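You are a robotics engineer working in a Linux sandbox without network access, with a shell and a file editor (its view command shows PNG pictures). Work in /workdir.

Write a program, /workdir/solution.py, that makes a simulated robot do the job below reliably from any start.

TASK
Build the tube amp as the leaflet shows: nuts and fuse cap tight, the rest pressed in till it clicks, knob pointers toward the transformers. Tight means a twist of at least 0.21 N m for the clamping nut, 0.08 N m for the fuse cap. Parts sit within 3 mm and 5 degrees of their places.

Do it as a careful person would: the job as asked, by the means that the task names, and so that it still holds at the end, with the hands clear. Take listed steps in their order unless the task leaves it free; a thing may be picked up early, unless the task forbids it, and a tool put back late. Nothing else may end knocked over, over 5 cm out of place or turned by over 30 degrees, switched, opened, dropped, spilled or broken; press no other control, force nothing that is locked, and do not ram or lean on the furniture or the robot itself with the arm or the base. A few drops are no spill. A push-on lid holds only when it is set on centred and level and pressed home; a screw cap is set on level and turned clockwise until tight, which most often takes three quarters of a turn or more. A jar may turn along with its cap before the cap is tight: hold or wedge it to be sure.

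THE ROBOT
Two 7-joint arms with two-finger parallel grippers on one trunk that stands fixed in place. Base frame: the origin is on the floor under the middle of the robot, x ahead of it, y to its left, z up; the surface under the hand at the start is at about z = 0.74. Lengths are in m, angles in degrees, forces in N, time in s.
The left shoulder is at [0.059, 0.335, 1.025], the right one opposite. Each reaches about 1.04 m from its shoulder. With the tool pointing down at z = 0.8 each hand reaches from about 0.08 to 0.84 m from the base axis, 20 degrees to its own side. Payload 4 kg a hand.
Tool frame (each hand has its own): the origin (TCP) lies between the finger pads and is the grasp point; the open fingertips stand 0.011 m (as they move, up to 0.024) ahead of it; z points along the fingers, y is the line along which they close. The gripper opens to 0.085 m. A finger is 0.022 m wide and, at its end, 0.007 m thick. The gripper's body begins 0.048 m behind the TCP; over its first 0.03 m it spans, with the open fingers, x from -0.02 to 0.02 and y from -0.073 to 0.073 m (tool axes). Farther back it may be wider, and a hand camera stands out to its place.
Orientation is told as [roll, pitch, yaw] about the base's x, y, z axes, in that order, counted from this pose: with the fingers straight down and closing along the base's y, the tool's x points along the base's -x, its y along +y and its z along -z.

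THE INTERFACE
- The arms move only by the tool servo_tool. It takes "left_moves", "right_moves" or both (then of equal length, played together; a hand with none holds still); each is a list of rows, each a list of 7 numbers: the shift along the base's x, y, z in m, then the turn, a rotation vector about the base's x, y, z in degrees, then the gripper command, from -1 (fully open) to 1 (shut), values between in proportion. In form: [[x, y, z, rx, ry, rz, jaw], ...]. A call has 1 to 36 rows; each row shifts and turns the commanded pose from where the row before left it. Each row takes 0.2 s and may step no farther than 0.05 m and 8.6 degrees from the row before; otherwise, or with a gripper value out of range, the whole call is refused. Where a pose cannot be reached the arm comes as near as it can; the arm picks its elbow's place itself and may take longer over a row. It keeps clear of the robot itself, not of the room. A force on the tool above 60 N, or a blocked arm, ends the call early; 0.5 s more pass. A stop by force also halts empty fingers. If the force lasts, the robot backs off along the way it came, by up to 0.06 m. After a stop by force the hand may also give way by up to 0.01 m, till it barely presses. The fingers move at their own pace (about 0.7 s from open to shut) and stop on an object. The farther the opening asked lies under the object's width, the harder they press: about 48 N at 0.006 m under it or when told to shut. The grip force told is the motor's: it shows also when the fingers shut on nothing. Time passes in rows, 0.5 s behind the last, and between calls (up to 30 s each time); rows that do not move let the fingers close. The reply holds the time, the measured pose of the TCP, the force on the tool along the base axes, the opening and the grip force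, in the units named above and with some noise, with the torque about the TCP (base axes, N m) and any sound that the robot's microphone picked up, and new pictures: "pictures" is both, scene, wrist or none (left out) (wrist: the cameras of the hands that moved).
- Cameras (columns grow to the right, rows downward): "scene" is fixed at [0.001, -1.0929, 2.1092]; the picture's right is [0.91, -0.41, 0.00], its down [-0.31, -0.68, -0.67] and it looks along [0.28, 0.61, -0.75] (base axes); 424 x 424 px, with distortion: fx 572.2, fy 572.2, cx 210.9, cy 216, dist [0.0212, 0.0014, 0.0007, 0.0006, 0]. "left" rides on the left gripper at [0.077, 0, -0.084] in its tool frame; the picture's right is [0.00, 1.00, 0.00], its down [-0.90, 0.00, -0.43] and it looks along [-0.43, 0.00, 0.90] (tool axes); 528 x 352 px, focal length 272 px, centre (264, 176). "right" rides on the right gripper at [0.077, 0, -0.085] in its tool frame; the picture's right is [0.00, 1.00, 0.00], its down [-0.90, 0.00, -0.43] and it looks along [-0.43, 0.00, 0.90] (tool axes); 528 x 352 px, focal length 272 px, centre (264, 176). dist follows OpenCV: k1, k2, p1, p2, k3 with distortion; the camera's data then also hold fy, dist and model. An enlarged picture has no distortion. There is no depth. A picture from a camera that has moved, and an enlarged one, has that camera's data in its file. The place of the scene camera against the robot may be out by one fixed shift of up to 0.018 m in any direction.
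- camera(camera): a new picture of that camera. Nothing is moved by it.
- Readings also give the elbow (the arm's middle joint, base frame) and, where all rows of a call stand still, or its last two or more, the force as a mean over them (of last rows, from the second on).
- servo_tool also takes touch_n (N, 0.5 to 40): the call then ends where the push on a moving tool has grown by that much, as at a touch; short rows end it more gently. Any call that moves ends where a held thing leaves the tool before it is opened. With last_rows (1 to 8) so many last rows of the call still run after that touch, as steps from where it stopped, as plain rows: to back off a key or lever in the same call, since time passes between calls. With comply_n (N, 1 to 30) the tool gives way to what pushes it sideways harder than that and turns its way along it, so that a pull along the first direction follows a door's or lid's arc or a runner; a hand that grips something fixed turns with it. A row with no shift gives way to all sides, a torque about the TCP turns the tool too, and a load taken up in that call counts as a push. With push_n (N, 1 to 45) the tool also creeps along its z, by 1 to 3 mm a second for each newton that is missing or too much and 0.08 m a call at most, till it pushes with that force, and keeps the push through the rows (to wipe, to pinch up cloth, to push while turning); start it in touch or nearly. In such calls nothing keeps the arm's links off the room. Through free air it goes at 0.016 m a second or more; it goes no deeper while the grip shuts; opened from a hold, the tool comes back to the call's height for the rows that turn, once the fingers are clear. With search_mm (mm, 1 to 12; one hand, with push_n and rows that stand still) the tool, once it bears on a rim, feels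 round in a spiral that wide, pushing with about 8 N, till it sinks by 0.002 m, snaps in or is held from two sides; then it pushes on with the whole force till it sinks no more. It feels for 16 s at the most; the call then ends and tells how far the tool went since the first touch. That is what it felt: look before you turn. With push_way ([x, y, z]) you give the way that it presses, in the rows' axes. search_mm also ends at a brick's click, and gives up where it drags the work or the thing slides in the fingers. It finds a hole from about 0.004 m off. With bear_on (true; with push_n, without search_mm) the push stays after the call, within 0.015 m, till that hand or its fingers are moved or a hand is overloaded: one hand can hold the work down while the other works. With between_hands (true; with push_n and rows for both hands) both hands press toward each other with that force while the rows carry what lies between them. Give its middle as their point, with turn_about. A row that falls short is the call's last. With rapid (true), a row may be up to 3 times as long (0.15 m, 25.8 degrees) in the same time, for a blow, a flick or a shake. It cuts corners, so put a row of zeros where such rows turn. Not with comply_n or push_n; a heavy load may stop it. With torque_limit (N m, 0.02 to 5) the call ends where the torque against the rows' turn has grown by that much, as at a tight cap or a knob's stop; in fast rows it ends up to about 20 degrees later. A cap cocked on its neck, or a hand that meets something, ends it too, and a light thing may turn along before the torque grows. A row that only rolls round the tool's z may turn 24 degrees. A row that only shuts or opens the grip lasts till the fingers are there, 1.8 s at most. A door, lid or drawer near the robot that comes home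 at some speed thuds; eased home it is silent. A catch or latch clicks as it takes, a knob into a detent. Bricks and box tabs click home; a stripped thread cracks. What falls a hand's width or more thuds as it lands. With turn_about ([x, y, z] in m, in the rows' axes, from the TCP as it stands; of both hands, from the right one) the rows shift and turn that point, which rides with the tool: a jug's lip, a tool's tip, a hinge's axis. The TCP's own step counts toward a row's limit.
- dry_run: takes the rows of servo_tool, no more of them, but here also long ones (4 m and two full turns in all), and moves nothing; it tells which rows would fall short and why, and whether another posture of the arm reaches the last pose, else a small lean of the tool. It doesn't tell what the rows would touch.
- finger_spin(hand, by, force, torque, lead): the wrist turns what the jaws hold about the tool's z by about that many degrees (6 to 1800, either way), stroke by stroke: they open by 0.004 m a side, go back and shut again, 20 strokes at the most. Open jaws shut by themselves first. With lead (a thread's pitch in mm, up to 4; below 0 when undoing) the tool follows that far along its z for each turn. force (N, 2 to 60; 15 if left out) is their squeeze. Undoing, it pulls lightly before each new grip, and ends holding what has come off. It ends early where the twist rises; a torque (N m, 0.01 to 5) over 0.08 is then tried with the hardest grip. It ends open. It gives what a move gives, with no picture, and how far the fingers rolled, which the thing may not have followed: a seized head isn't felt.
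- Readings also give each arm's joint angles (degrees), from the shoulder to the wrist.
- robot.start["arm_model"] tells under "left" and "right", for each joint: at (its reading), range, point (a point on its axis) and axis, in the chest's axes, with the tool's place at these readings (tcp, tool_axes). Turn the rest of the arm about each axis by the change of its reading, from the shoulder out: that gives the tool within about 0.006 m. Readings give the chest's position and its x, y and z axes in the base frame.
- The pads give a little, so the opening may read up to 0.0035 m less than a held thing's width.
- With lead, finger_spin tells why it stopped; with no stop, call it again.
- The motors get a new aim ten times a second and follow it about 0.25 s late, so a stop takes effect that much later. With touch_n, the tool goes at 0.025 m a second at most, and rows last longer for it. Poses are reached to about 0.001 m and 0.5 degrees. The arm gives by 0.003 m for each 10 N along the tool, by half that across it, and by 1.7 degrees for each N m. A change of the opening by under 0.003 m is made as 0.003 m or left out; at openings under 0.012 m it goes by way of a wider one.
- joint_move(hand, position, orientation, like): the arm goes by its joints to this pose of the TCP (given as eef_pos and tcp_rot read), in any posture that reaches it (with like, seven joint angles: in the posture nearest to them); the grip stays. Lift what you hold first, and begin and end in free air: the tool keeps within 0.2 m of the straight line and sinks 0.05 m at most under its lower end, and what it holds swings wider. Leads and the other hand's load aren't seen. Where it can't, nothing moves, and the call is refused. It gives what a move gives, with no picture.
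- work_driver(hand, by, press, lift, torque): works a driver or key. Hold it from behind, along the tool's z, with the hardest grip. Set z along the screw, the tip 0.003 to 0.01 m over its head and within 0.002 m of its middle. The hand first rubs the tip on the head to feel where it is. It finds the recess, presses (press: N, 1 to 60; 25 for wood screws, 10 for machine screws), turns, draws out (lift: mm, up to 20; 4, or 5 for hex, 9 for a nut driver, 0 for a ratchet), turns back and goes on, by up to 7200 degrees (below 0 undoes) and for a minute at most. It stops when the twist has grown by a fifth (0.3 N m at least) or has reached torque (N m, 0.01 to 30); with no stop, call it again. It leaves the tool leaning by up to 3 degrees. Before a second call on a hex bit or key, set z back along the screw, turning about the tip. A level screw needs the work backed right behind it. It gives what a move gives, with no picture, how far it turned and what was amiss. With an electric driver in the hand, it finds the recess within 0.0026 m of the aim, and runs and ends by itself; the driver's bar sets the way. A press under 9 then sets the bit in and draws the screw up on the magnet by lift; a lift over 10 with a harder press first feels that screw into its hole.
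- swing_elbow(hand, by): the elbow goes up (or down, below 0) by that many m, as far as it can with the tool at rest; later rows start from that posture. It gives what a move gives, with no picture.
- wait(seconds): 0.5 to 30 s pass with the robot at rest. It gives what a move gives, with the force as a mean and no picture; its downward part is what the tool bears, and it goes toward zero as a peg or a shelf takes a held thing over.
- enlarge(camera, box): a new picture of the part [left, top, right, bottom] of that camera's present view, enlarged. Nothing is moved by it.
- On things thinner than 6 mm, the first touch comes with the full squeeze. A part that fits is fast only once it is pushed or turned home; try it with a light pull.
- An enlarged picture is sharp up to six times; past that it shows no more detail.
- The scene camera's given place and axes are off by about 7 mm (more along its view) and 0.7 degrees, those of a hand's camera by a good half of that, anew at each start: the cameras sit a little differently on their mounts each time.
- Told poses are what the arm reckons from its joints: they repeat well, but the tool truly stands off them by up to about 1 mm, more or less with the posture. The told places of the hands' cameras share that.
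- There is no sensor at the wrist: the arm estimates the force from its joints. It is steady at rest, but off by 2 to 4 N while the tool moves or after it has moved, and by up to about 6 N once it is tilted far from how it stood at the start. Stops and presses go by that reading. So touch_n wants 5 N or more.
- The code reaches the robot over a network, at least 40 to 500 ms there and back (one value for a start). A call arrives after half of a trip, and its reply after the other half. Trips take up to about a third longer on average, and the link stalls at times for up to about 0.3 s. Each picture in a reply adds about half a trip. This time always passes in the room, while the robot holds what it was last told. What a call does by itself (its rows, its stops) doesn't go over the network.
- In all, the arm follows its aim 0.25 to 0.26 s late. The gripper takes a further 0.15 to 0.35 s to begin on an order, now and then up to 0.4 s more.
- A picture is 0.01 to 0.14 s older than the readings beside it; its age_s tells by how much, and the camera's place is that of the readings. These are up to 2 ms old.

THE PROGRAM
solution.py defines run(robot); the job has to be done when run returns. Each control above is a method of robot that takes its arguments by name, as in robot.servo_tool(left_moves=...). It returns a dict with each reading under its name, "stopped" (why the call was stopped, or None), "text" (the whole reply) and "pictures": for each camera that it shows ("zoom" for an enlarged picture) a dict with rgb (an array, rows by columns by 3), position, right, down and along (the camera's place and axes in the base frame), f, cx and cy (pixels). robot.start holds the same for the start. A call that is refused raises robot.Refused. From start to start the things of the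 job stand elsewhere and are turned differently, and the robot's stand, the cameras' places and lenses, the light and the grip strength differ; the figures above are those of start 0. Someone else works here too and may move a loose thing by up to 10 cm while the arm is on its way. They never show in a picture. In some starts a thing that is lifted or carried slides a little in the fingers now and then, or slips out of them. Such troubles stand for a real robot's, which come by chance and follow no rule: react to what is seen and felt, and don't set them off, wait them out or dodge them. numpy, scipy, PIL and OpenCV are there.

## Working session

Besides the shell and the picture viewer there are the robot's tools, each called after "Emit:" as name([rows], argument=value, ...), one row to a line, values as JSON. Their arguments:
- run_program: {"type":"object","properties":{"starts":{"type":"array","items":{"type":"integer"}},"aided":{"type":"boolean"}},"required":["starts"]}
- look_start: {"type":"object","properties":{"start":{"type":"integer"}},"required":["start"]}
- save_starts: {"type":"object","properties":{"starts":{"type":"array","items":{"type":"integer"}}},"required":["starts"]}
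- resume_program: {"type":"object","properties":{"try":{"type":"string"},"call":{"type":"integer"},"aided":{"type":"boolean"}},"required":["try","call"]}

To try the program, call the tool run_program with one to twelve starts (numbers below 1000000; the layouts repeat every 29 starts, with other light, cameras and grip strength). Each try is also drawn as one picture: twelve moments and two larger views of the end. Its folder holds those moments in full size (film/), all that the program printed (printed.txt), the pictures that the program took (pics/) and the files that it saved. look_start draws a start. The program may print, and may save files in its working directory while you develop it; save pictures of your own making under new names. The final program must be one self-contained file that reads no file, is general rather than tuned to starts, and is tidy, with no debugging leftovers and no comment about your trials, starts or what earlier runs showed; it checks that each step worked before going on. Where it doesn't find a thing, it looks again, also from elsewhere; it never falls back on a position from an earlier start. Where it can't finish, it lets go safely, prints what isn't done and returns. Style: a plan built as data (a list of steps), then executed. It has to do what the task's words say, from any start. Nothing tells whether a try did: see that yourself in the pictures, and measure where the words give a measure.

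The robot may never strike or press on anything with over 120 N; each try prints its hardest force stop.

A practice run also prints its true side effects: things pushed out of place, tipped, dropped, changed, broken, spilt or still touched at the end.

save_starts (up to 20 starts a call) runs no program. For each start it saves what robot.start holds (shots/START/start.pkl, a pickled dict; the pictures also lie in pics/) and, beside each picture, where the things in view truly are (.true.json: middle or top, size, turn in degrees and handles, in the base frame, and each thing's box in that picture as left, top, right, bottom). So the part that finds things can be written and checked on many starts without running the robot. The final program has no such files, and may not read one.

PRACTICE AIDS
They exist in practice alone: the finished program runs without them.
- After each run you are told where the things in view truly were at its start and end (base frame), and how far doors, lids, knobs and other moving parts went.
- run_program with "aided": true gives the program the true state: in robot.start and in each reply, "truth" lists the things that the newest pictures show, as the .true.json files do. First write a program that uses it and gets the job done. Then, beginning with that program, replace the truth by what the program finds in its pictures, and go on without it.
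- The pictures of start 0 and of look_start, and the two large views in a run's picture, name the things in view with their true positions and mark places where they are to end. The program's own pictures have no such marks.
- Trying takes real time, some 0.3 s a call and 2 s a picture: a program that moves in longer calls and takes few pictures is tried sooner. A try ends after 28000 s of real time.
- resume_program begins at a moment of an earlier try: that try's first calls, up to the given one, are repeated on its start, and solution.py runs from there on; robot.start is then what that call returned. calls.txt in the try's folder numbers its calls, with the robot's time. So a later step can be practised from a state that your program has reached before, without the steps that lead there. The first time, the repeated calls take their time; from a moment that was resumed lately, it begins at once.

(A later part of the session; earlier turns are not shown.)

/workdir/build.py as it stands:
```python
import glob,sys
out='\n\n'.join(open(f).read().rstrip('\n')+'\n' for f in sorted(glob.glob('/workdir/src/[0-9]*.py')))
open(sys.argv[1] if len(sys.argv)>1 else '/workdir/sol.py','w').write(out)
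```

Emit:
run_program(starts=[14], aided=true)

```text
start 14: the program crashed; ended at 447 s after 239 calls; force stops 0; side effects: ta ring0 is still touched; picture: runs/013_start14/film.png
truly, at the start (base frame, m): ring transformer middle [0.251, 0.25, 0.765], turned 14.0 degrees; ring transformer middle [0.288, 0.021, 0.765], turned 110.0 degrees; cartridge fuse middle [0.452, 0.119, 0.768], turned -88.0 degrees; clamping nut middle [0.264, 0.165, 0.76], turned -108.0 degrees; can capacitor middle [0.344, -0.385, 0.766], turned -97.0 degrees; power tube middle [0.522, 0.246, 0.795], turned -88.0 degrees; small tube middle [0.545, 0.372, 0.75], turned 76.0 degrees; tube shield middle [0.346, -0.431, 0.766], turned 104.0 degrees; pointer knob middle [0.36, -0.264, 0.762], turned -150.0 degrees; clamping nut middle [0.264, -0.065, 0.76], turned -92.0 degrees; can capacitor middle [0.456, -0.348, 0.766], turned 83.0 degrees; power tube middle [0.378, 0.109, 0.767], turned -11.0 degrees; small tube middle [0.45, 0.181, 0.784], turned -88.0 degrees; tube shield middle [0.538, -0.335, 0.766], turned -33.0 degrees; pointer knob middle [0.565, -0.122, 0.762], turned 166.0 degrees; rectifier tube middle [0.525, 0.184, 0.802], turned -88.0 degrees
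truly, at the end (base frame, m): ring transformer middle [0.467, 0.091, 0.929], turned -26.0 degrees; ring transformer middle [0.288, 0.021, 0.765], turned 110.0 degrees; cartridge fuse middle [0.505, -0.079, 0.816], turned -129.0 degrees; clamping nut middle [0.264, 0.165, 0.76], turned -108.0 degrees; can capacitor middle [0.344, -0.385, 0.766], turned -97.0 degrees; power tube middle [0.522, 0.246, 0.795], turned -88.0 degrees; small tube middle [0.545, 0.372, 0.75], turned 76.0 degrees; tube shield middle [0.346, -0.431, 0.766], turned 104.0 degrees; pointer knob middle [0.36, -0.264, 0.762], turned -150.0 degrees; clamping nut middle [0.264, -0.065, 0.76], turned -92.0 degrees; can capacitor middle [0.456, -0.348, 0.766], turned 83.0 degrees; power tube middle [0.378, 0.109, 0.767], turned -11.0 degrees; small tube middle [0.45, 0.181, 0.784], turned -88.0 degrees; tube shield middle [0.538, -0.335, 0.766], turned -33.0 degrees; pointer knob middle [0.565, -0.122, 0.762], turned 166.0 degrees; rectifier tube middle [0.525, 0.184, 0.802], turned -88.0 degrees
fuse True
ring transformer: the left arm cannot go there: it found no way there; nothing moved
Traceback (most recent call last):
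  File "solution.py", line 3, in run
    def run(robot): dev.run(robot,steps=range(0,7))
                    ~~~~~~~^^^^^^^^^^^^^^^^^^^^^^^^
  File "/workdir/dev.py", line 75, in run
    for i in steps: sol.print(sol.PLAN[i].kind.name,b.do(sol.PLAN[i]))
                                                    ~~~~^^^^^^^^^^^^^
  File "/workdir/dev.py", line 31, in g
    r=f(self,*a,**k)
  File "/workdir/sol.py", line 1759, in do
    self.put_down(move.arm, move)
    ~~~~~~~~~~~~~^^^^^^^^^^^^^^^^
  File "/workdir/sol.py", line 1699, in put_down
    self.bring(arm, move.goal, LIFT)
    ~~~~~~~~~~^^^^^^^^^^^^^^^^^^^^^^
  File "/workdir/sol.py", line 1686, in bring
    self.bench.travel(arm, [tool.shifted(rise * Z), tool, backed(tool, 0.06)])
    ~~~~~~~~~~~~~~~~~^^^^^^^^^^^^^^^^^^^^^^^^^^^^^^^^^^^^^^^^^^^^^^^^^^^^^^^^^
  File "/workdir/sol.py", line 1145, in travel
    self.follow(arm, tools[0], posture)
    ~~~~~~~~~~~^^^^^^^^^^^^^^^^^^^^^^^^
  File "/workdir/sol.py", line 1129, in follow
    arm.swing(arm.linkage.tools(via[None])[0], via)
    ~~~~~~~~~^^^^^^^^^^^^^^^^^^^^^^^^^^^^^^^^^^^^^^
  File "/workdir/sol.py", line 763, in swing
    raise Trouble(f"the {self.side} arm cannot go there: {reason}") from None
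sol.Trouble: the left arm cannot go there: it found no way there; nothing moved
```

```bash
cd /workdir/runs/013_start14; grep -v "wait" log.txt | cut -c1-210 | sed -n '1,150p'
```

```text
#4 t6 joint r   -> [ 552.1 -286.2 1194.1] w85.2 F [-1.  0. -0.] q [-25  12 -44  75  19  74 141]  
#5 t9 joint r   -> [ 471.6 -329.5 1574.1] w85.2 F [-3.  2.  2.] q [  2 -15   1  60   1  60 141]  
#6 t13 joint l   -> [385.  -87.5 960.6] w85.2 F [0. 2. 2.] q [ 52  31 -18  86  33  63  88]  
#10 t20 joint l   -> [446.5   8.  950. ] w85.2 F [-1. -0. -1.] q [  7  26 -23 103 -26  42  81]  
#14 t27 joint l   -> [ 490.4 -187.2 1018.6] w85.2 F [-2.  0.  0.] q [ 27  29 -31 103 -71 -11  71]  
#15 t30 joint l   -> [348.3 -76.2 942.4] w85.2 F [ 0. -1.  2.] q [  49   31  -37  104 -117  -63   61]  
#19 t37 joint l   -> [478.3 -71.  968.7] w85.2 F [-1.  1. -0.] q [  22   54  -53   51 -149  -93  110]  
#23 t52 joint l   -> [444.8 -78.8 971.4] w85.2 F [1. 0. 0.] q [  28   43  -40   66 -153  -80 -114]  
#27 t58 joint l   -> [ 740.2  -17.8 1278.4] w85.2 F [-1.  0.  2.] q [  21   29  -29   63 -114  -43 -114]  
#28 t61 joint l   -> [ 690.7   31.4 1594.2] w85.2 F [-0.  2. -1.] q [  14   14  -20   62  -76   -9 -114]  
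#29 t66 joint l   -> [ 472.   330.1 1573.6] w85.2 F [0. 1. 1.] q [   1  -15    1   60    0   60 -114]  
#30 t70 joint r   -> [383.7 -69.9 961.9] w85.2 F [-1. -1. -0.] q [ 51  14  -1 112  24  48 103]  
#34 t77 joint r   -> [ 445.1 -165.8  951.3] w85.2 F [-3. -0. -1.] q [  1  20   0 110 -37  56 111]  
#38 t83 joint r   -> [483.4  13.4 985.8] w85.2 F [-3. -0. -0.] q [ 17  17 -20 120 -82   3  90]  
#39 t87 joint r   -> [347.5 -80.5 943.9] w85.2 F [-2. -0. -1.] q [  32   14  -40  130 -116  -47   61]  
#43 t94 joint r   -> [477.  -86.8 970.3] w85.2 F [-1.  0.  1.] q [  -3   45  -59   75 -151  -84  117]  
#47 t102 joint r   -> [438.9 -10.6 958.7] w85.2 F [ 0. -0.  1.] q [  37   45  -29   66 -146  -96   30]  
#51 t108 joint r   -> [ 598.1 -132.  1027.8] w85.2 F [-0.  0.  2.] q [  19   41  -31   61 -136  -90   72]  
#54 t114 joint r   -> [ 791.5 -184.2 1343.7] w85.2 F [-3.  2.  2.] q [  14   28  -24   60 -102  -53   72]  
#55 t116 joint r   -> [ 714.2 -153.  1638.8] w85.2 F [-6.  4.  2.] q [  8  14 -19  60 -68 -16  73]  
#56 t122 joint r   -> [ 471.9 -329.9 1573.2] w85.2 F [-2.  3.  0.] q [  1 -15   0  60   0  60  72]  
#57 t129 joint l   -> [ 557.    97.4 1027.3] w85.2 F [-2.  2.  1.] q [22 18 -2 94 -4 43  8]  
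#60 t134 joint l   -> [321.6 295.  952.5] w85.2 F [ 1. -1.  1.] q [ 15  14   2 112   5  71  15]  
#63 t139 joint l   -> [259.1 257.8 953.3] w85.2 F [ 0. -2. -0.] q [ 38   2  -2 127  15  64  42]  
#66 t143 joint l   -> [379.2 262.7 952.4] w85.2 F [-2.  2.  1.] q [ 26  15   0 111  18  64  54]  
#69 t149 joint l   -> [389.9 336.5 966.2] w85.2 F [ 1.  2. -1.] q [  0   9   1 113   0  58   1]  
#73 t154 joint l   -> [510.  341.3 966.1] w85.2 F [-1. -1. -2.] q [ 0 23  2 92 -1 65  2]  
#77 t160 joint l   -> [498.6 266.6 953.1] w85.2 F [-2.  3.  0.] q [  8  28 -19  92  27  71  54]  
#80 t165 joint l   -> [571.8 281.4 952.8] w85.2 F [-2.  0.  1.] q [  4  30 -18  88  30  63  87]  
#83 t170 joint l   -> [613.9 335.4 966.3] w85.2 F [ 0.  1. -1.] q [ -8  38 -15  69  10  74  54]  
#86 t173 joint l   -> [619.8 195.3 966.3] w85.2 F [-2.  1. -0.] q [  6  41 -15  63  10  77  40]  
#90 t179 joint l   -> [577.6 141.2 953.4] w85.2 F [ 0. -0. -1.] q [ 21  38 -16  75  29  72  76]  
#93 t184 joint l   -> [384.1 122.6 953.1] w85.2 F [-1.  0. -1.] q [ 29  26 -20  96  21  75  33]  
#96 t188 joint l   -> [263.5 118.  953.1] w85.2 F [ 0. -0. -1.] q [ 34  18 -29 109  18  72  19]  
#99 t193 joint l   -> [337.9 191.9 952.6] w85.2 F [ 1.  2. -2.] q [ 20  19  -1 105  -6  73 -18]  
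#102 t197 joint l   -> [342.8  51.2 953. ] w85.2 F [-0.  2. -0.] q [ 36  28  -1  91 -10  76 -33]  
#105 t202 joint l   -> [305.8 -12.  952.7] w85.2 F [-0.  1.  2.] q [ 46  34 -16  81   9  84  -3]  
#108 t207 joint l   -> [625.   56.  966.2] w85.2 F [-2. -0.  1.] q [ 21  50 -14  46  11  86  29]  
#111 t213 joint l   -> [555.4  29.1 953.2] w85.2 F [2. 1. 2.] q [ 31  38 -17  75  30  66  94]  
#114 t218 joint l   -> [550.9 -75.  952.9] w85.2 F [-2.  1.  1.] q [ 32  43 -28  68  36  65 115]  
#117 t223 joint l   -> [624.7   0.7 952.4] w85.2 F [-1.  1. -1.] q [  8  48 -27  61  -4  64  67]  
#120 t228 joint l   -> [339.7 -50.4 952.3] w85.2 F [-0.  2. -2.] q [ 20  36 -32  85  -6  69 105]  
#124 t234 joint l   -> [238.7 -25.3 953.1] w85.2 F [-1.  1. -2.] q [  9  19 -68 119  35  40 142]  
#127 t239 joint l   -> [ 518.5   71.4 1218.3] w85.2 F [-1. -1. -1.] q [  2   3 -36  88  18  50 141]  
#128 t242 joint l   -> [ 471.9  330.2 1573.4] w85.2 F [-2.  1. -2.] q [ -1 -15   0  60  -1  60 143]  
#129 t248 joint r   -> [ 344.2 -264.4  952.9] w85.2 F [-1. -0.  0.] q [  2  16  -1 110 -10  70 -28]  
#132 t253 joint r   -> [ 554.8 -214.   952.1] w85.2 F [-2. -1.  1.] q [ 16  18  -1 109  16  30 -29]  
#136 t260 joint r   -> [ 629.9 -288.1  952.5] w85.2 F [-2. -1. -0.] q [ -4  40   2  68 -20  74 -78]  
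#139 t264 joint r   -> [ 635.9 -427.   952.7] w85.2 F [-2. -0. -1.] q [-18  46   1  58 -18  83 -68]  
#142 t269 joint r   -> [ 563.  -422.6  953.2] w85.2 F [-1.  0. -1.] q [-24  42 -13  66  -4  85 -46]  
#145 t276 joint r   -> [ 589.  -322.1  952.6] w85.2 F [ 0. -0. -0.] q [  0  48 -13  55  16  95  19]  
#148 t280 joint r   -> [ 479.7 -363.5  952.6] w85.2 F [1. 1. 1.] q [-13  34 -15  81   8  84  -3]  
#151 t285 joint r   -> [ 442.5 -299.4  952.2] w85.2 F [ 1. -1.  1.] q [-10  30 -37  95  28  78  25]  
#154 t289 joint r   -> [ 349.6 -331.6  952.6] w85.2 F [-0. -0.  0.] q [-15  19 -29 108  15  73  10]  
#157 t293 joint r   -> [ 349.4 -404.4  952.3] w85.2 F [-2. -0.  1.] q [-39  21 -28 105   4  73 -20]  
#160 t298 joint r   -> [ 355.2 -544.9  952.3] w85.2 F [-1.  0.  0.] q [-49  28 -21  93  10  79  -4]  
#163 t302 joint r   -> [ 355.1 -471.   953. ] w85.2 F [-1. -0.  2.] q [-47  24 -45 106  27  75  21]  
#166 t306 joint r   -> [ 421.5 -497.6  966.1] w85.2 F [-0.  1.  0.] q [-58  24 -46 101  19  64  36]  
#169 t310 joint r   -> [ 411.  -429.9  953.1] w85.2 F [1. 0. 1.] q [-42  22 -54 112  40  65  59]  
#172 t315 joint r   -> [ 495.1 -435.4  952.5] w85.2 F [-1.  1.  0.] q [-38  25 -48 105  43  57  90]  
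#175 t321 joint r   -> [ 541.5 -492.7  966. ] w85.2 F [-0.  0.  1.] q [-29  32 -18  80  10  70  41]  
#178 t325 joint r   -> [ 651.3 -488.9  965.6] w85.2 F [-1. -1.  1.] q [-20  47 -14  52  10  83  40]  
#181 t331 joint r   -> [ 641.3 -420.4  952.5] w85.2 F [2. 0. 1.] q [ -6  43 -14  65  28  76  79]  
frame [444.93 -81.66 799.9 ] [array([445.13, -80.87, 799.77]), array([444.73, -82.45, 800.03])] leaflet [ 176.69 -173.15  -58.4 ]
   bridging link [ -47.2 -341.6  -41.3] tilt 89 az 91 sup 0.60 sure 31.9 n3
   power tube [ 89.8 325.   -4.5] tilt 0 az -83 sup 0.54 sure 34.6 n3
   tube shield [-112.1 -347.   -34.3] tilt 90 az -169 sup 0.62 sure 10.6 n3
   small tube [117.4 450.5 -50.1] tilt 93 az -15 sup 0.39 sure 24.5 n3
   pointer knob [ -92.5 -180.5  -38.7] tilt 0 az 45 sup 0.59 sure 31.8 n3
   can capacitor [-112.7 -300.7  -34. ] tilt 90 az -9 sup 0.63 sure 27.9 n3
   clamping nut [-171.7  254.7  -40.2] tilt 0 az 23 sup 0.47 sure 26.0 n3
   tube shield [  81.5 -258.4  -34.3] tilt 90 az -125 sup 0.49 sure 4.1 n3
   fuse cap [  51.4 -307.3  -34.2] tilt 0 az 147 sup 0.65 sure 29.2 n3
   ring transformer [-180.8  339.5  -35. ] tilt 180 az -51 sup 0.59 sure 0.6 n3
   lamp jewel [-182.3  -78.   -47.3] tilt 0 az -163 sup 0.55 sure 18.0 n3
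   clamping nut [-182.4   24.   -42.3] tilt 0 az 34 sup 0.50 sure 18.3 n3
   ring transformer [-152.1  109.4  -35.1] tilt 0 az 171 sup 0.55 sure 2.5 n3
   can capacitor [   0.2 -268.6  -33.8] tilt 90 az 170 sup 0.65 sure 9.5 n3
   small tube [ 14.2 263.2 -16.4] tilt 0 az 37 sup 0.45 sure 20.4 n3
   rectifier tube [ 90.  262.9   1.7] tilt 0 az -142 sup 0.41 sure 22.0 n3
   pointer knob [117.8 -45.1 -40.1] tilt 0 az 104 sup 0.70 sure 17.0 n3
   power tube [-59.1 194.9 -33.7] tilt 90 az 74 sup 0.40 sure 14.7 n3
   fuse [ 14.2 201.1 -33.2] tilt 0 az -171 sup 0.56 sure 15.8 n3
   small tube [  96.4 -376.   -35.3] tilt 112 az 13 sup 0.19 sure 1.0 n3
   pointer knob [ 168.3 -435.2  -17.4] tilt 28 az -68 sup 0.25 sure -0.1 n2
   power tube [  40.2 -577.   -45.7] tilt 82 az -16 sup 0.18 sure 0.7 n2
   clamping nut [261.4  36.6  -5.2] tilt 63 az -157 sup 0.22 sure 1.2 n2
   small tube [-229.9 -390.   -36.3] tilt 94 az 92 sup 0.23 sure 0.7 n1
   ring transformer [ 92.1 196.6 -32.3] tilt 5 az -22 sup 0.15 sure 0.1 n1
   clamping nut [290.9 -80.6 -35.1] tilt 94 az 161 sup 0.23 sure 1.5 n1
   small tube [  98.3 -433.9  -38.9] tilt 112 az 96 sup 0.27 sure 0.5 n1
   small tube [  54.2 -398.1  -35.5] tilt 95 az 179 sup 0.24 sure 0.6 n1
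=== step 0 fuse call 183 t 332 cpu 12 pic69
#184 t341 joint r   -> [ 472.2 -329.6 1573.5] w85.2 F [-3.  1.  1.] q [  1 -15   1  60   0  60  78]  
#185 t348 joint l   -> [446.7 127.8 902. ] w85.2 F [ 2.  1. -0.] q [ 28  26   0 101   0  52  33]  
#188 t353 joint l   -> [422.2 102.9 898.6] w85.2 F [0. 0. 0.] q [ 29  25 -21 110  36  48  77]  
  inspect pic70 fuse [ 14.8 200.9 -31.9] tilt 0 az -140 sup 0.53 sure 8.8 n2
  move left lean 0 cost 2.3 seat open 18 goal [60. -0. 17.] up 1
#191 t358 joint l   -> [452.2 119.3 875.2] w85.2 F [-2.  0. -1.] q [ 15  31 -19 101  13  50  98]  
#192 t360 servo l n1 [0. 0. 0.] j0.58  -> [452.2 119.3 875.3] w18.0 F [-2.  0. -1.]  ["left joints allow a turn about the tool's z of: [120.0, -340.0]"]
#194 t362 servo l n5 [ -0.1  -0.  -55.1] j0.58  -> [451.6 119.8 819.7] w18.0 F [-1. -1. -1.]  ["left joints allow a turn about the tool's z of: [120.0, -340.0]"]
#195 t365 servo l n5 [  0.   0. -25.] j0.58 {'touch_n': 10} -> [451.6 119.9 795. ] w18.0 F [-1. -0. -2.]  ["left joints allow a turn about the tool's z of: [120.0, -340.0]"]
#196 t367 servo l n1 [0. 0. 0.] j1.00  -> [451.7 119.9 795.1] w6.4 F [-1. -0. -2.]  ["left joints allow a turn about the tool's z of: [120.0, -340.0]"]
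#198 t370 servo l n3 [ 0.  0. 20.] j1.00  -> [451.4 119.6 814.9] w6.4 F [-1. -1. -2.]  ["left joints allow a turn about the tool's z of: [120.0, -340.0]"]
#199 t371 servo l n3 [ 0.  0. 50.] j1.00  -> [452.2 119.7 866.1] w6.4 F [-1.  2.  0.]  ["left joints allow a turn about the tool's z of: [120.0, -340.0]"]
#200 t374 joint l   -> [491.3  22.9 962.3] w6.4 F [ 1.  3. -1.] q [ 26  34 -16  76  10  71 115]  
#201 t375 joint l   -> [504.9 -79.2 900.2] w6.4 F [-2.  1. -2.] q [ 31  50 -26  61  20  73 123]  
#202 t378 servo l n6 [  0.   0. -25.] j1.00  -> [504.7 -79.  875.3] w6.4 F [-2. -0. -1.]  ["left joints allow a turn about the tool's z of: [60.0, -340.0]"]
  load 0.43 0.46 [-0.7  0.2  1.6] [ 0.1 -0.8  0. ] [0.93 1.41] 0.86
  chassis 0.57 [-0.54  0.39 -0.05]
#205 t381 servo l n7 [ -0.4   1.2 -12.2] j1.00  -> [504.5 -77.9 863. ] w6.4 F [-1.  1. -1.]  ["left joints allow a turn about the tool's z of: [60.0, -340.0]"]
#206 t384 servo l n9 [  0.1  -0.3 -20. ] j1.00 {'touch_n': 8} -> [504.7 -78.  843.4] w6.4 F [0. 1. 3.]  ["left joints allow a turn about the tool's z of: [70.0, -340.0]"]
  touch -0.5 [0.4 0.8 2.8] None
#207 t386 servo l n8 [0. 0. 0.] j1.00 {'push_n': 10, 'push_way': [0, 0, -1]} -> [504.8 -78.2 843.4] w6.4 F [-1.  2. 10.]  ["left joints allow a turn about the tool's z of: [70.0, -340.0]"]
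  push 10 -0.5 [ 0.2 -0.  -0.5] [-1.1  2.4 10.3] None ['t: 386.5']
#208 t389 servo l n8 [0. 0. 0.] j1.00 {'push_n': 20, 'push_way': [0, 0, -1]} -> [504.9 -78.4 843.4] w6.4 F [-4.  6. 20.]  ["left joints allow a turn about the tool's z of: [70.0, -340.0]"]
  push 20 -0.5 [ 0.3 -0.2 -0.5] [-3.8  5.5 19.5] None ['t: 389.0']
#209 t392 servo l n8 [0. 0. 0.] j1.00 {'push_n': 30, 'push_way': [0, 0, -1]} -> [505.  -78.5 841.8] w6.4 F [-4.  8. 30.]  ["left joints allow a turn about the tool's z of: [70.0, -340.0]"]
  push 30 -2.1 [ 0.4 -0.3 -2.1] [-4.2  8.2 29.5] None ['t: 391.5']
#210 t394 servo l n8 [0. 0. 0.] j1.00 {'push_n': 45, 'push_way': [0, 0, -1]} -> [505.  -78.6 841.8] w6.4 F [-8. 12. 44.]  ["left joints allow a turn about the tool's z of: [70.0, -340.0]"]
  push 45 -2.1 [ 0.4 -0.4 -2.1] [-8.2 12.5 44.5] None ['t: 394.0']
#211 t397 servo l n1 [0. 0. 0.] j0.67  -> [505.  -78.3 841.7] w14.0 F [ 2. -0. -0.]  ["left joints allow a turn about the tool's z of: [70.0, -340.0]"]
#213 t401 servo l n7 [-0.3  0.1 60. ] j0.67  -> [504.6 -77.9 872.8] w14.0 F [-0.  0. -1.]  ["left joints allow a turn about the tool's z of: [60.0, -340.0]"]
#214 t403 joint l   -> [471.3 -79.5 948.9] w14.0 F [-2.  2. -0.] q [ 42  35 -17  81  29  58 111]  
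#217 t408 joint l   -> [537.7 -22.3 935.8] w14.0 F [ 1.  1. -1.] q [ 12  48 -26  64  -6  71  92]  
#220 t413 joint l   -> [ 488.  -108.1  948. ] w14.0 F [-2.  2. -1.] q [ 50  53 -11  44  24  92  62]  
  inspect pic76 GONE fuse
fuse True
=== step 1 ring transformer call 222 t 414 cpu 13 pic77
#223 t419 joint l   -> [279.9 234.2 896.4] w14.0 F [ 1.  2. -0.] q [ 26  17   2 121   1  59   4]  
#226 t424 joint l   -> [280.1 267.5 896.8] w14.0 F [-1.  1. -1.] q [  4  14   1 126 -12  55 -24]  
  inspect pic78 ring transformer [-181.1  339.4  -34.8] tilt 179 az 18 sup 0.61 sure 0.4 n2
  move left lean 135 cost 16.4 stage open 66 goal [-130.  200.  -21.] up 0
#229 t429 joint l   -> [306.8 223.7 830.3] w14.0 F [-3.  3. -0.] q [ 16  48 -13  98   8  80  -8]  
#230 t431 servo l n1 [0. 0. 0.] j-0.54  -> [306.7 224.  830.6] w66.0 F [-3.  3. -0.]  ["left joints allow a turn about the tool's z of: [240.0, -250.0]"]
#232 t434 servo l n5 [-34.8  16.6 -39.3] j-0.54  -> [271.5 240.4 791.2] w66.0 F [ 0.  2. -1.]  ["left joints allow a turn about the tool's z of: [250.0, -250.0]"]
#233 t436 servo l n5 [-15.9   7.5 -17.7] j-0.54 {'touch_n': 10} -> [255.9 248.2 773.4] w66.0 F [ 0.  1. -0.]  ["left joints allow a turn about the tool's z of: [250.0, -250.0]"]
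#234 t438 servo l n1 [0. 0. 0.] j1.00  -> [256.1 248.1 773.5] w53.2 F [ 0.  1. -0.]  ["left joints allow a turn about the tool's z of: [250.0, -250.0]"]
#236 t441 servo l n3 [ 0.  0. 20.] j1.00  -> [255.3 247.5 793.6] w53.2 F [-2.  1. -4.]  ["left joints allow a turn about the tool's z of: [250.0, -260.0]"]
#237 t443 servo l n3 [ 0.  0. 50.] j1.00  -> [255.2 247.8 843.7] w53.2 F [-1.  1. -6.]  ["left joints allow a turn about the tool's z of: [250.0, -260.0]"]
#238 t447 joint l   -> [462.5  94.9 937.5] w53.2 F [-1.  1. -5.] q [  8  18 -31 117  33  26  11]  
#239 joint_move REFUSED it found no way there; nothing moved
ring transformer: the left arm cannot go there: it found no way there; nothing moved
Traceback (most recent call last):
  File "/workdir/dev.py", line 75, in run
    for i in steps: sol.print(sol.PLAN[i].kind.name,b.do(sol.PLAN[i]))
                                                    ~~~~^^^^^^^^^^^^^
  File "/workdir/dev.py", line 31, in g
    r=f(self,*a,**k)
  File "/workdir/sol.py", line 1759, in do
```

```bash
cd /workdir; wc -l src/*.py dev.py build.py; tail -5 net/t1.log; ls runs | tail -5
```

```text
    13 src/00_head.py
   225 src/10_geometry.py
    59 src/20_hand.py
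   167 src/30_edges.py
   154 src/40_parts.py
   165 src/50_arm.py
   110 src/55_spotter.py
    95 src/60_finding.py
   141 src/70_bench.py
   244 src/75_lookout.py
   237 src/80_planner.py
   141 src/90_job.py
   921 src/99_weights.py
    77 dev.py
     3 build.py
  2752 total
  11: n 55 p 0.81 p<.25 0.00 cls 0.96 wrong sign 0.000 ang 9.7 off 1.6
  12: n 19 p 0.94 p<.25 0.00 cls 1.00 wrong sign 0.000 ang 22.3 off 0.9
6000 1974s h 0.384 fp 0.104 off 1.552 ang 13.777 sg 0.040 | val h 0.259 fp 0.073 off 1.334 ang 12.723 sg 0.052
7000 2301s h 0.331 fp 0.092 off 1.469 ang 12.740 sg 0.037 | val h 0.264 fp 0.070 off 1.351 ang 11.417 sg 0.047
8000 2617s h 0.311 fp 0.089 off 1.430 ang 12.124 sg 0.034 | val h 0.260 fp 0.086 off 1.237 ang 10.696 sg 0.055
010_start30
011_start1
011_start3
012_start3
013_start14
```

```bash
cd /workdir; cat src/00_head.py src/10_geometry.py src/20_hand.py
```

```text
"""Builds the tube amp as its leaflet shows, with two arms and their hand cameras."""
import base64
import functools
import io
import itertools
import zlib
from dataclasses import dataclass, field

import cv2
import numpy as np
from scipy import ndimage
from scipy.optimize import least_squares
from scipy.spatial.transform import Rotation
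# ---------------------------------------------------------------- geometry

MM = 0.001
X, Y, Z = np.eye(3)


def unit(v):
    v = np.asarray(v, float)
    return v / np.maximum(np.linalg.norm(v, axis=-1, keepdims=True), 1e-12)


def angle(a, b):
    """The angle between two directions, in degrees."""
    return float(np.degrees(np.arccos(np.clip(unit(a) @ unit(b), -1, 1))))


def turn(axis, degrees):
    return cv2.Rodrigues(np.radians(degrees) * unit(axis))[0]


def turn_vector(matrix):
    """A rotation as a vector, in degrees."""
    return Rotation.from_matrix(matrix).as_rotvec(degrees=True)


def axes(z, x=(1, 0.001, 0.002)):
    """A rotation with the given z axis, and its x axis as near to x as can be."""
    z = unit(z)
    x = unit(np.asarray(x, float) - z * (z @ x))
    return np.column_stack([x, np.cross(z, x), z])


class Pose:
    """A rigid placement: outer point = R @ inner point + p."""

    def __init__(self, p=(0, 0, 0), R=np.eye(3)):
        self.p, self.R = np.array(p, float), np.array(R, float)

    def __matmul__(self, other):
        return Pose(self.outer(other.p), self.R @ other.R)

    def inverse(self):
        return Pose(-self.p @ self.R, self.R.T)

    def outer(self, points):
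        return np.asarray(points) @ self.R.T + self.p

    def inner(self, points):
        return (np.asarray(points) - self.p) @ self.R

    def shifted(self, shift):
        return Pose(self.p + shift, self.R)

    def nudged(self, twist):
        """Moved along and about its own axes: a shift in m, then a rotation vector in rad."""
        return self @ Pose(twist[:3], cv2.Rodrigues(np.array(twist[3:6], float))[0])

    def toward(self, other, share):
        spin = np.radians(turn_vector(other.R @ self.R.T)) * share
        return Pose(self.p + (other.p - self.p) * share, cv2.Rodrigues(spin)[0] @ self.R)

    @property
    def z(self):
        return self.R[:, 2]


class Lathe:
    """A solid of revolution about z.

    Its profile, (radius, height) in mm, starts on the axis below and ends on it above.
    A sharp corner is a visible rim; so is a point on a straight run, where the colour changes.
    """
    CELL, BORDER = 0.2 * MM, 0.012

    def __init__(self, *profile):
        self.profile = np.array(profile, float) * MM
        self.radius = self.profile[:, 0].max()
        self.bottom, self.top = self.profile[:, 1].min(), self.profile[:, 1].max()
        self.middle = Z * (self.bottom + self.top) / 2
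        self.reach = np.hypot(self.radius, (self.top - self.bottom) / 2)
        runs = unit(np.diff(self.profile, axis=0))
        self.normals = runs[:, ::-1] * [1, -1]
        bends = (runs[:-1] * runs[1:]).sum(1)
        self.is_rim = (bends < 0.75) | (bends > 0.99999)
        self.origin = np.array([-self.radius, self.bottom]) - self.BORDER
        self.size = np.array([2 * self.radius, self.top - self.bottom]) + 2 * self.BORDER
        solid = np.zeros((self.size[::-1] / self.CELL).astype(int) + 2, np.uint8)
        section = np.vstack([self.profile, self.profile[::-1] * [-1, 1]])
        cv2.fillPoly(solid, [np.rint((section - self.origin) / self.CELL).astype(np.int32)], 1)
        outside, inside = (cv2.distanceTransform(m, cv2.DIST_L2, 0) for m in (1 - solid, solid))
        self.depths = (outside - np.maximum(inside - 1, 0)) * self.CELL

    def distance(self, points):
        """Signed distance to the surface, below zero inside."""
        r = np.hypot(points[..., 0], points[..., 1]) - self.origin[0]
        z = points[..., 2] - self.origin[1]
        near_r, near_z = np.minimum(r, self.size[0]), np.clip(z, 0, self.size[1])
        cell = ((near_z / self.CELL + 0.5).astype(int), (near_r / self.CELL + 0.5).astype(int))
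        return self.depths[cell] + np.hypot(r - near_r, z - near_z)

    def hides(self, points, eye):
        """Which of the points the solid hides from eye."""
        rays = unit(eye - points)
        nearest = ((self.middle - points) * rays).sum(1)
        first = np.maximum(nearest - self.reach, 0.7 * MM)
        last = np.maximum(nearest + self.reach, first)
        steps = first[:, None] + (last - first)[:, None] * np.linspace(0, 1, 24) ** 1.5
        return self.distance(points[:, None] + rays[:, None] * steps[..., None]).min(1) < -0.15 * MM

    def outline(self, eye, step):
        """Points on the rims and contours as seen from eye, with the direction of the edge."""
        points, tangents = [], []
        away, bearing = np.hypot(eye[0], eye[1]), np.arctan2(eye[1], eye[0])
        level = self.profile[:-1, 0] * self.normals[:, 0]
        level = level - self.normals[:, 1] * (eye[2] - self.profile[:-1, 1])
        for k, (r, z) in enumerate(self.profile[1:-1]):
            phi = np.linspace(0, 2 * np.pi, max(10, int(2 * np.pi * r / step)), endpoint=False)
            if not self.is_rim[k]:
                facing = np.outer(self.normals[k:k + 2, 0], away * np.cos(phi - bearing))
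                facing = facing > level[k:k + 2, None]
                phi = phi[facing[0] != facing[1]]
            c, s = np.cos(phi), np.sin(phi)
            points.append(np.column_stack([r * c, r * s, z + 0 * c]))
            tangents.append(np.column_stack([-s, c, 0 * c]))
        for k, (a, b) in enumerate(zip(self.profile, self.profile[1:])):
            count = int(round(np.linalg.norm(b - a) / step))
            if count and abs(level[k]) < self.normals[k, 0] * away:
                r, z = (a + np.outer((np.arange(count) + 0.5) / count, b - a)).T
                for side in (-1, 1):
                    phi = bearing + side * np.arccos(level[k] / (self.normals[k, 0] * away))
                    out = np.array([np.cos(phi), np.sin(phi), 0])
                    points.append(np.outer(r, out) + np.outer(z, Z))
                    along = unit(out * (b - a)[0] + Z * (b - a)[1])
                    tangents.append(np.tile(along, (count, 1)))
        return np.vstack(points), np.vstack(tangents)


class Glass(Lathe):
    """A solid of revolution that can be seen through."""

    def hides(self, points, eye):
        return np.zeros(len(points), bool)


class Box:
    """A block between two corners, given in mm."""

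    def __init__(self, low, high):
        low, high = np.array(low, float) * MM, np.array(high, float) * MM
        self.middle, self.half = (low + high) / 2, abs(high - low) / 2
        self.reach = np.linalg.norm(self.half)

    def distance(self, points):
        beyond = abs(points - self.middle) - self.half
        return np.linalg.norm(np.maximum(beyond, 0), axis=-1) + np.minimum(beyond.max(-1), 0)

    def hides(self, points, eye):
        rays = eye - points + 1e-9
        walls = [(self.middle + side * (self.half - 0.1 * MM) - points) / rays for side in (-1, 1)]
        enters, leaves = np.minimum(*walls).max(1), np.maximum(*walls).min(1)
        return (enters < leaves) & (leaves > 0) & (enters < 1)

    def outline(self, eye, step):
        points, tangents = [], []
        for k, a, b in itertools.product(range(3), (-1, 1), (-1, 1)):
            count = min(int(2 * self.half[k] / step), 30)
            along = np.outer((np.arange(count) + 0.5) / max(count, 1) * 2 - 1, np.eye(3)[k])
            points.append(self.middle + (along + np.roll([0, a, b], k)) * self.half)
            tangents.append(np.tile(np.eye(3)[k], (count, 1)))
        return np.vstack(points), np.vstack(tangents)


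class Ball:
    """A sphere about the origin."""

    def __init__(self, radius):
        self.middle, self.reach = np.zeros(3), radius

    def distance(self, points):
        return np.linalg.norm(points, axis=-1) - self.reach


class Group:
    """Several solids, each with its pose."""

    def __init__(self, members):
        self.members = []
        for shape, pose in members:
            inner = shape.members if isinstance(shape, Group) else [(shape, Pose())]
            self.members += [(solid, pose @ offset) for solid, offset in inner]
        self.middles = np.array([pose.outer(shape.middle) for shape, pose in self.members])
        self.reaches = np.array([shape.reach for shape, _ in self.members])
        self.middle = self.middles.mean(0)
        self.reach = (np.linalg.norm(self.middles - self.middle, axis=1) + self.reaches).max()

    def distance(self, points, limit=0.03):
        """As for a single solid, but no more than limit, which may differ from point to point."""
        flat = points.reshape(-1, 3)
        result = np.broadcast_to(limit, points.shape[:-1]).astype(float).ravel()
        apart = np.sqrt(abs((flat ** 2).sum(1) - 2 * self.middles @ flat.T
                            + (self.middles ** 2).sum(1)[:, None]))
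        near = apart < self.reaches[:, None] + result
        for k in np.flatnonzero(near.any(1)):
            shape, pose = self.members[k]
            which = np.flatnonzero(near[k])
            result[which] = np.minimum(result[which], shape.distance(pose.inner(flat[which])))
        return result.reshape(points.shape[:-1])

    def hides(self, points, eye):
        hidden = np.zeros(len(points), bool)
        aside = ((self.middles - eye) ** 2).sum(1) - (unit(points - eye) @ (self.middles - eye).T) ** 2
        near = aside < self.reaches ** 2
        for k in np.flatnonzero(near.any(0)):
            shape, pose = self.members[k]
            which = np.flatnonzero(near[:, k] & ~hidden)
            hidden[which] = shape.hides(pose.inner(points[which]), pose.inner(eye))
        return hidden

    def outline(self, eye, step):
        points, tangents = [], []
        for shape, pose in self.members:
            own, along = shape.outline(pose.inner(eye), step)
            points.append(pose.outer(own))
            tangents.append(along @ pose.R.T)
        return np.vstack(points), np.vstack(tangents)
# ---------------------------------------------------------------- the hand

FULL_OPENING = 0.085
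PAD_LENGTH, PAD_HALF_WIDTH = 0.0375, 0.011
DOWN = np.diag([-1.0, 1.0, -1.0])       # the tool's axes at no roll, pitch or yaw
CAMERA = Pose([0.076, 0, -0.0845], axes([-0.43, 0, 0.903], Y))
PICTURE, FOCAL = np.array([528, 352]), 272


def fingertip(opening):
    """How far the fingertips stand ahead of the TCP: they swing forward as they close."""
    return np.sqrt(0.0571 ** 2 - (0.0376 - (FULL_OPENING - opening) / 2) ** 2) - 0.032


def finger_poses(opening):
    """The two fingers in the tool frame: origin at the tip of the pad's face, y outward."""
    return [Pose([0, side * opening / 2, fingertip(opening)], np.diag([side, side, 1]))
            for side in (1, -1)]


FINGER_BLOCKS = [Box((-11.3, 0, -39), (11.3, 8.5, 0.3)), Box((-12, 6, -40), (12, 14, -12)),
                 Box((-20, 0, -100), (20, 32, -38))]


def hand_shadow(opening):
    """The parts of the hand that come into its own camera's view."""
    return Group((block, pose) for pose in finger_poses(opening) for block in FINGER_BLOCKS)


def balls(xs, ys, zs, radius):
    """Balls at all combinations of these coordinates, as rows of x, y, z and radius; given in mm."""
    return np.array(list(itertools.product(xs, ys, zs, [radius]))) * MM


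def carried(spheres, pose):
    return np.column_stack([pose.outer(spheres[:, :3]), spheres[:, 3]])


FINGER_BALLS = np.vstack([
    balls([-10.5, -5, 0, 5, 10.5], [0, 7], [0], 0), balls([-7.5, 0, 7.5], [3.6], [-5, -12, -20, -30], 3.6),
    balls([-3, 3], [8.5], [-11, -20, -30], 5), balls([-7, 7], [9, 18], [-46], 8),
    balls([-7, 7], [25], [-52], 9)])
BODY_BALLS = np.vstack([
    balls([0], [0], [-68], 20), balls([0], [-22, 22], [-80], 21), balls([-8, 8], [-56, 56], [-72], 14),
    balls([0], [0], [-122, -160, -200, -240], 44), balls([0], [0], [-280, -310], 58),
    balls([-42], [0], [-100], 28), balls([52], [0], [-115], 16), balls([79], [0], [-99], 25),
    balls([60], [-30, 0, 30], [-153], 28)])


@functools.lru_cache(maxsize=None)
def hand_balls(opening):
    """The room that the hand takes up, in the tool frame."""
    return np.vstack([carried(FINGER_BALLS, pose) for pose in finger_poses(opening)] + [BODY_BALLS])


def clearance(obstacles, spheres, limit=0.03):
    """The gap between balls and a Group, up to limit; one for each set along the leading axes."""
    radii = spheres[..., 3]
    return np.minimum((obstacles.distance(spheres[..., :3], limit + radii) - radii).min(-1), limit)
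```

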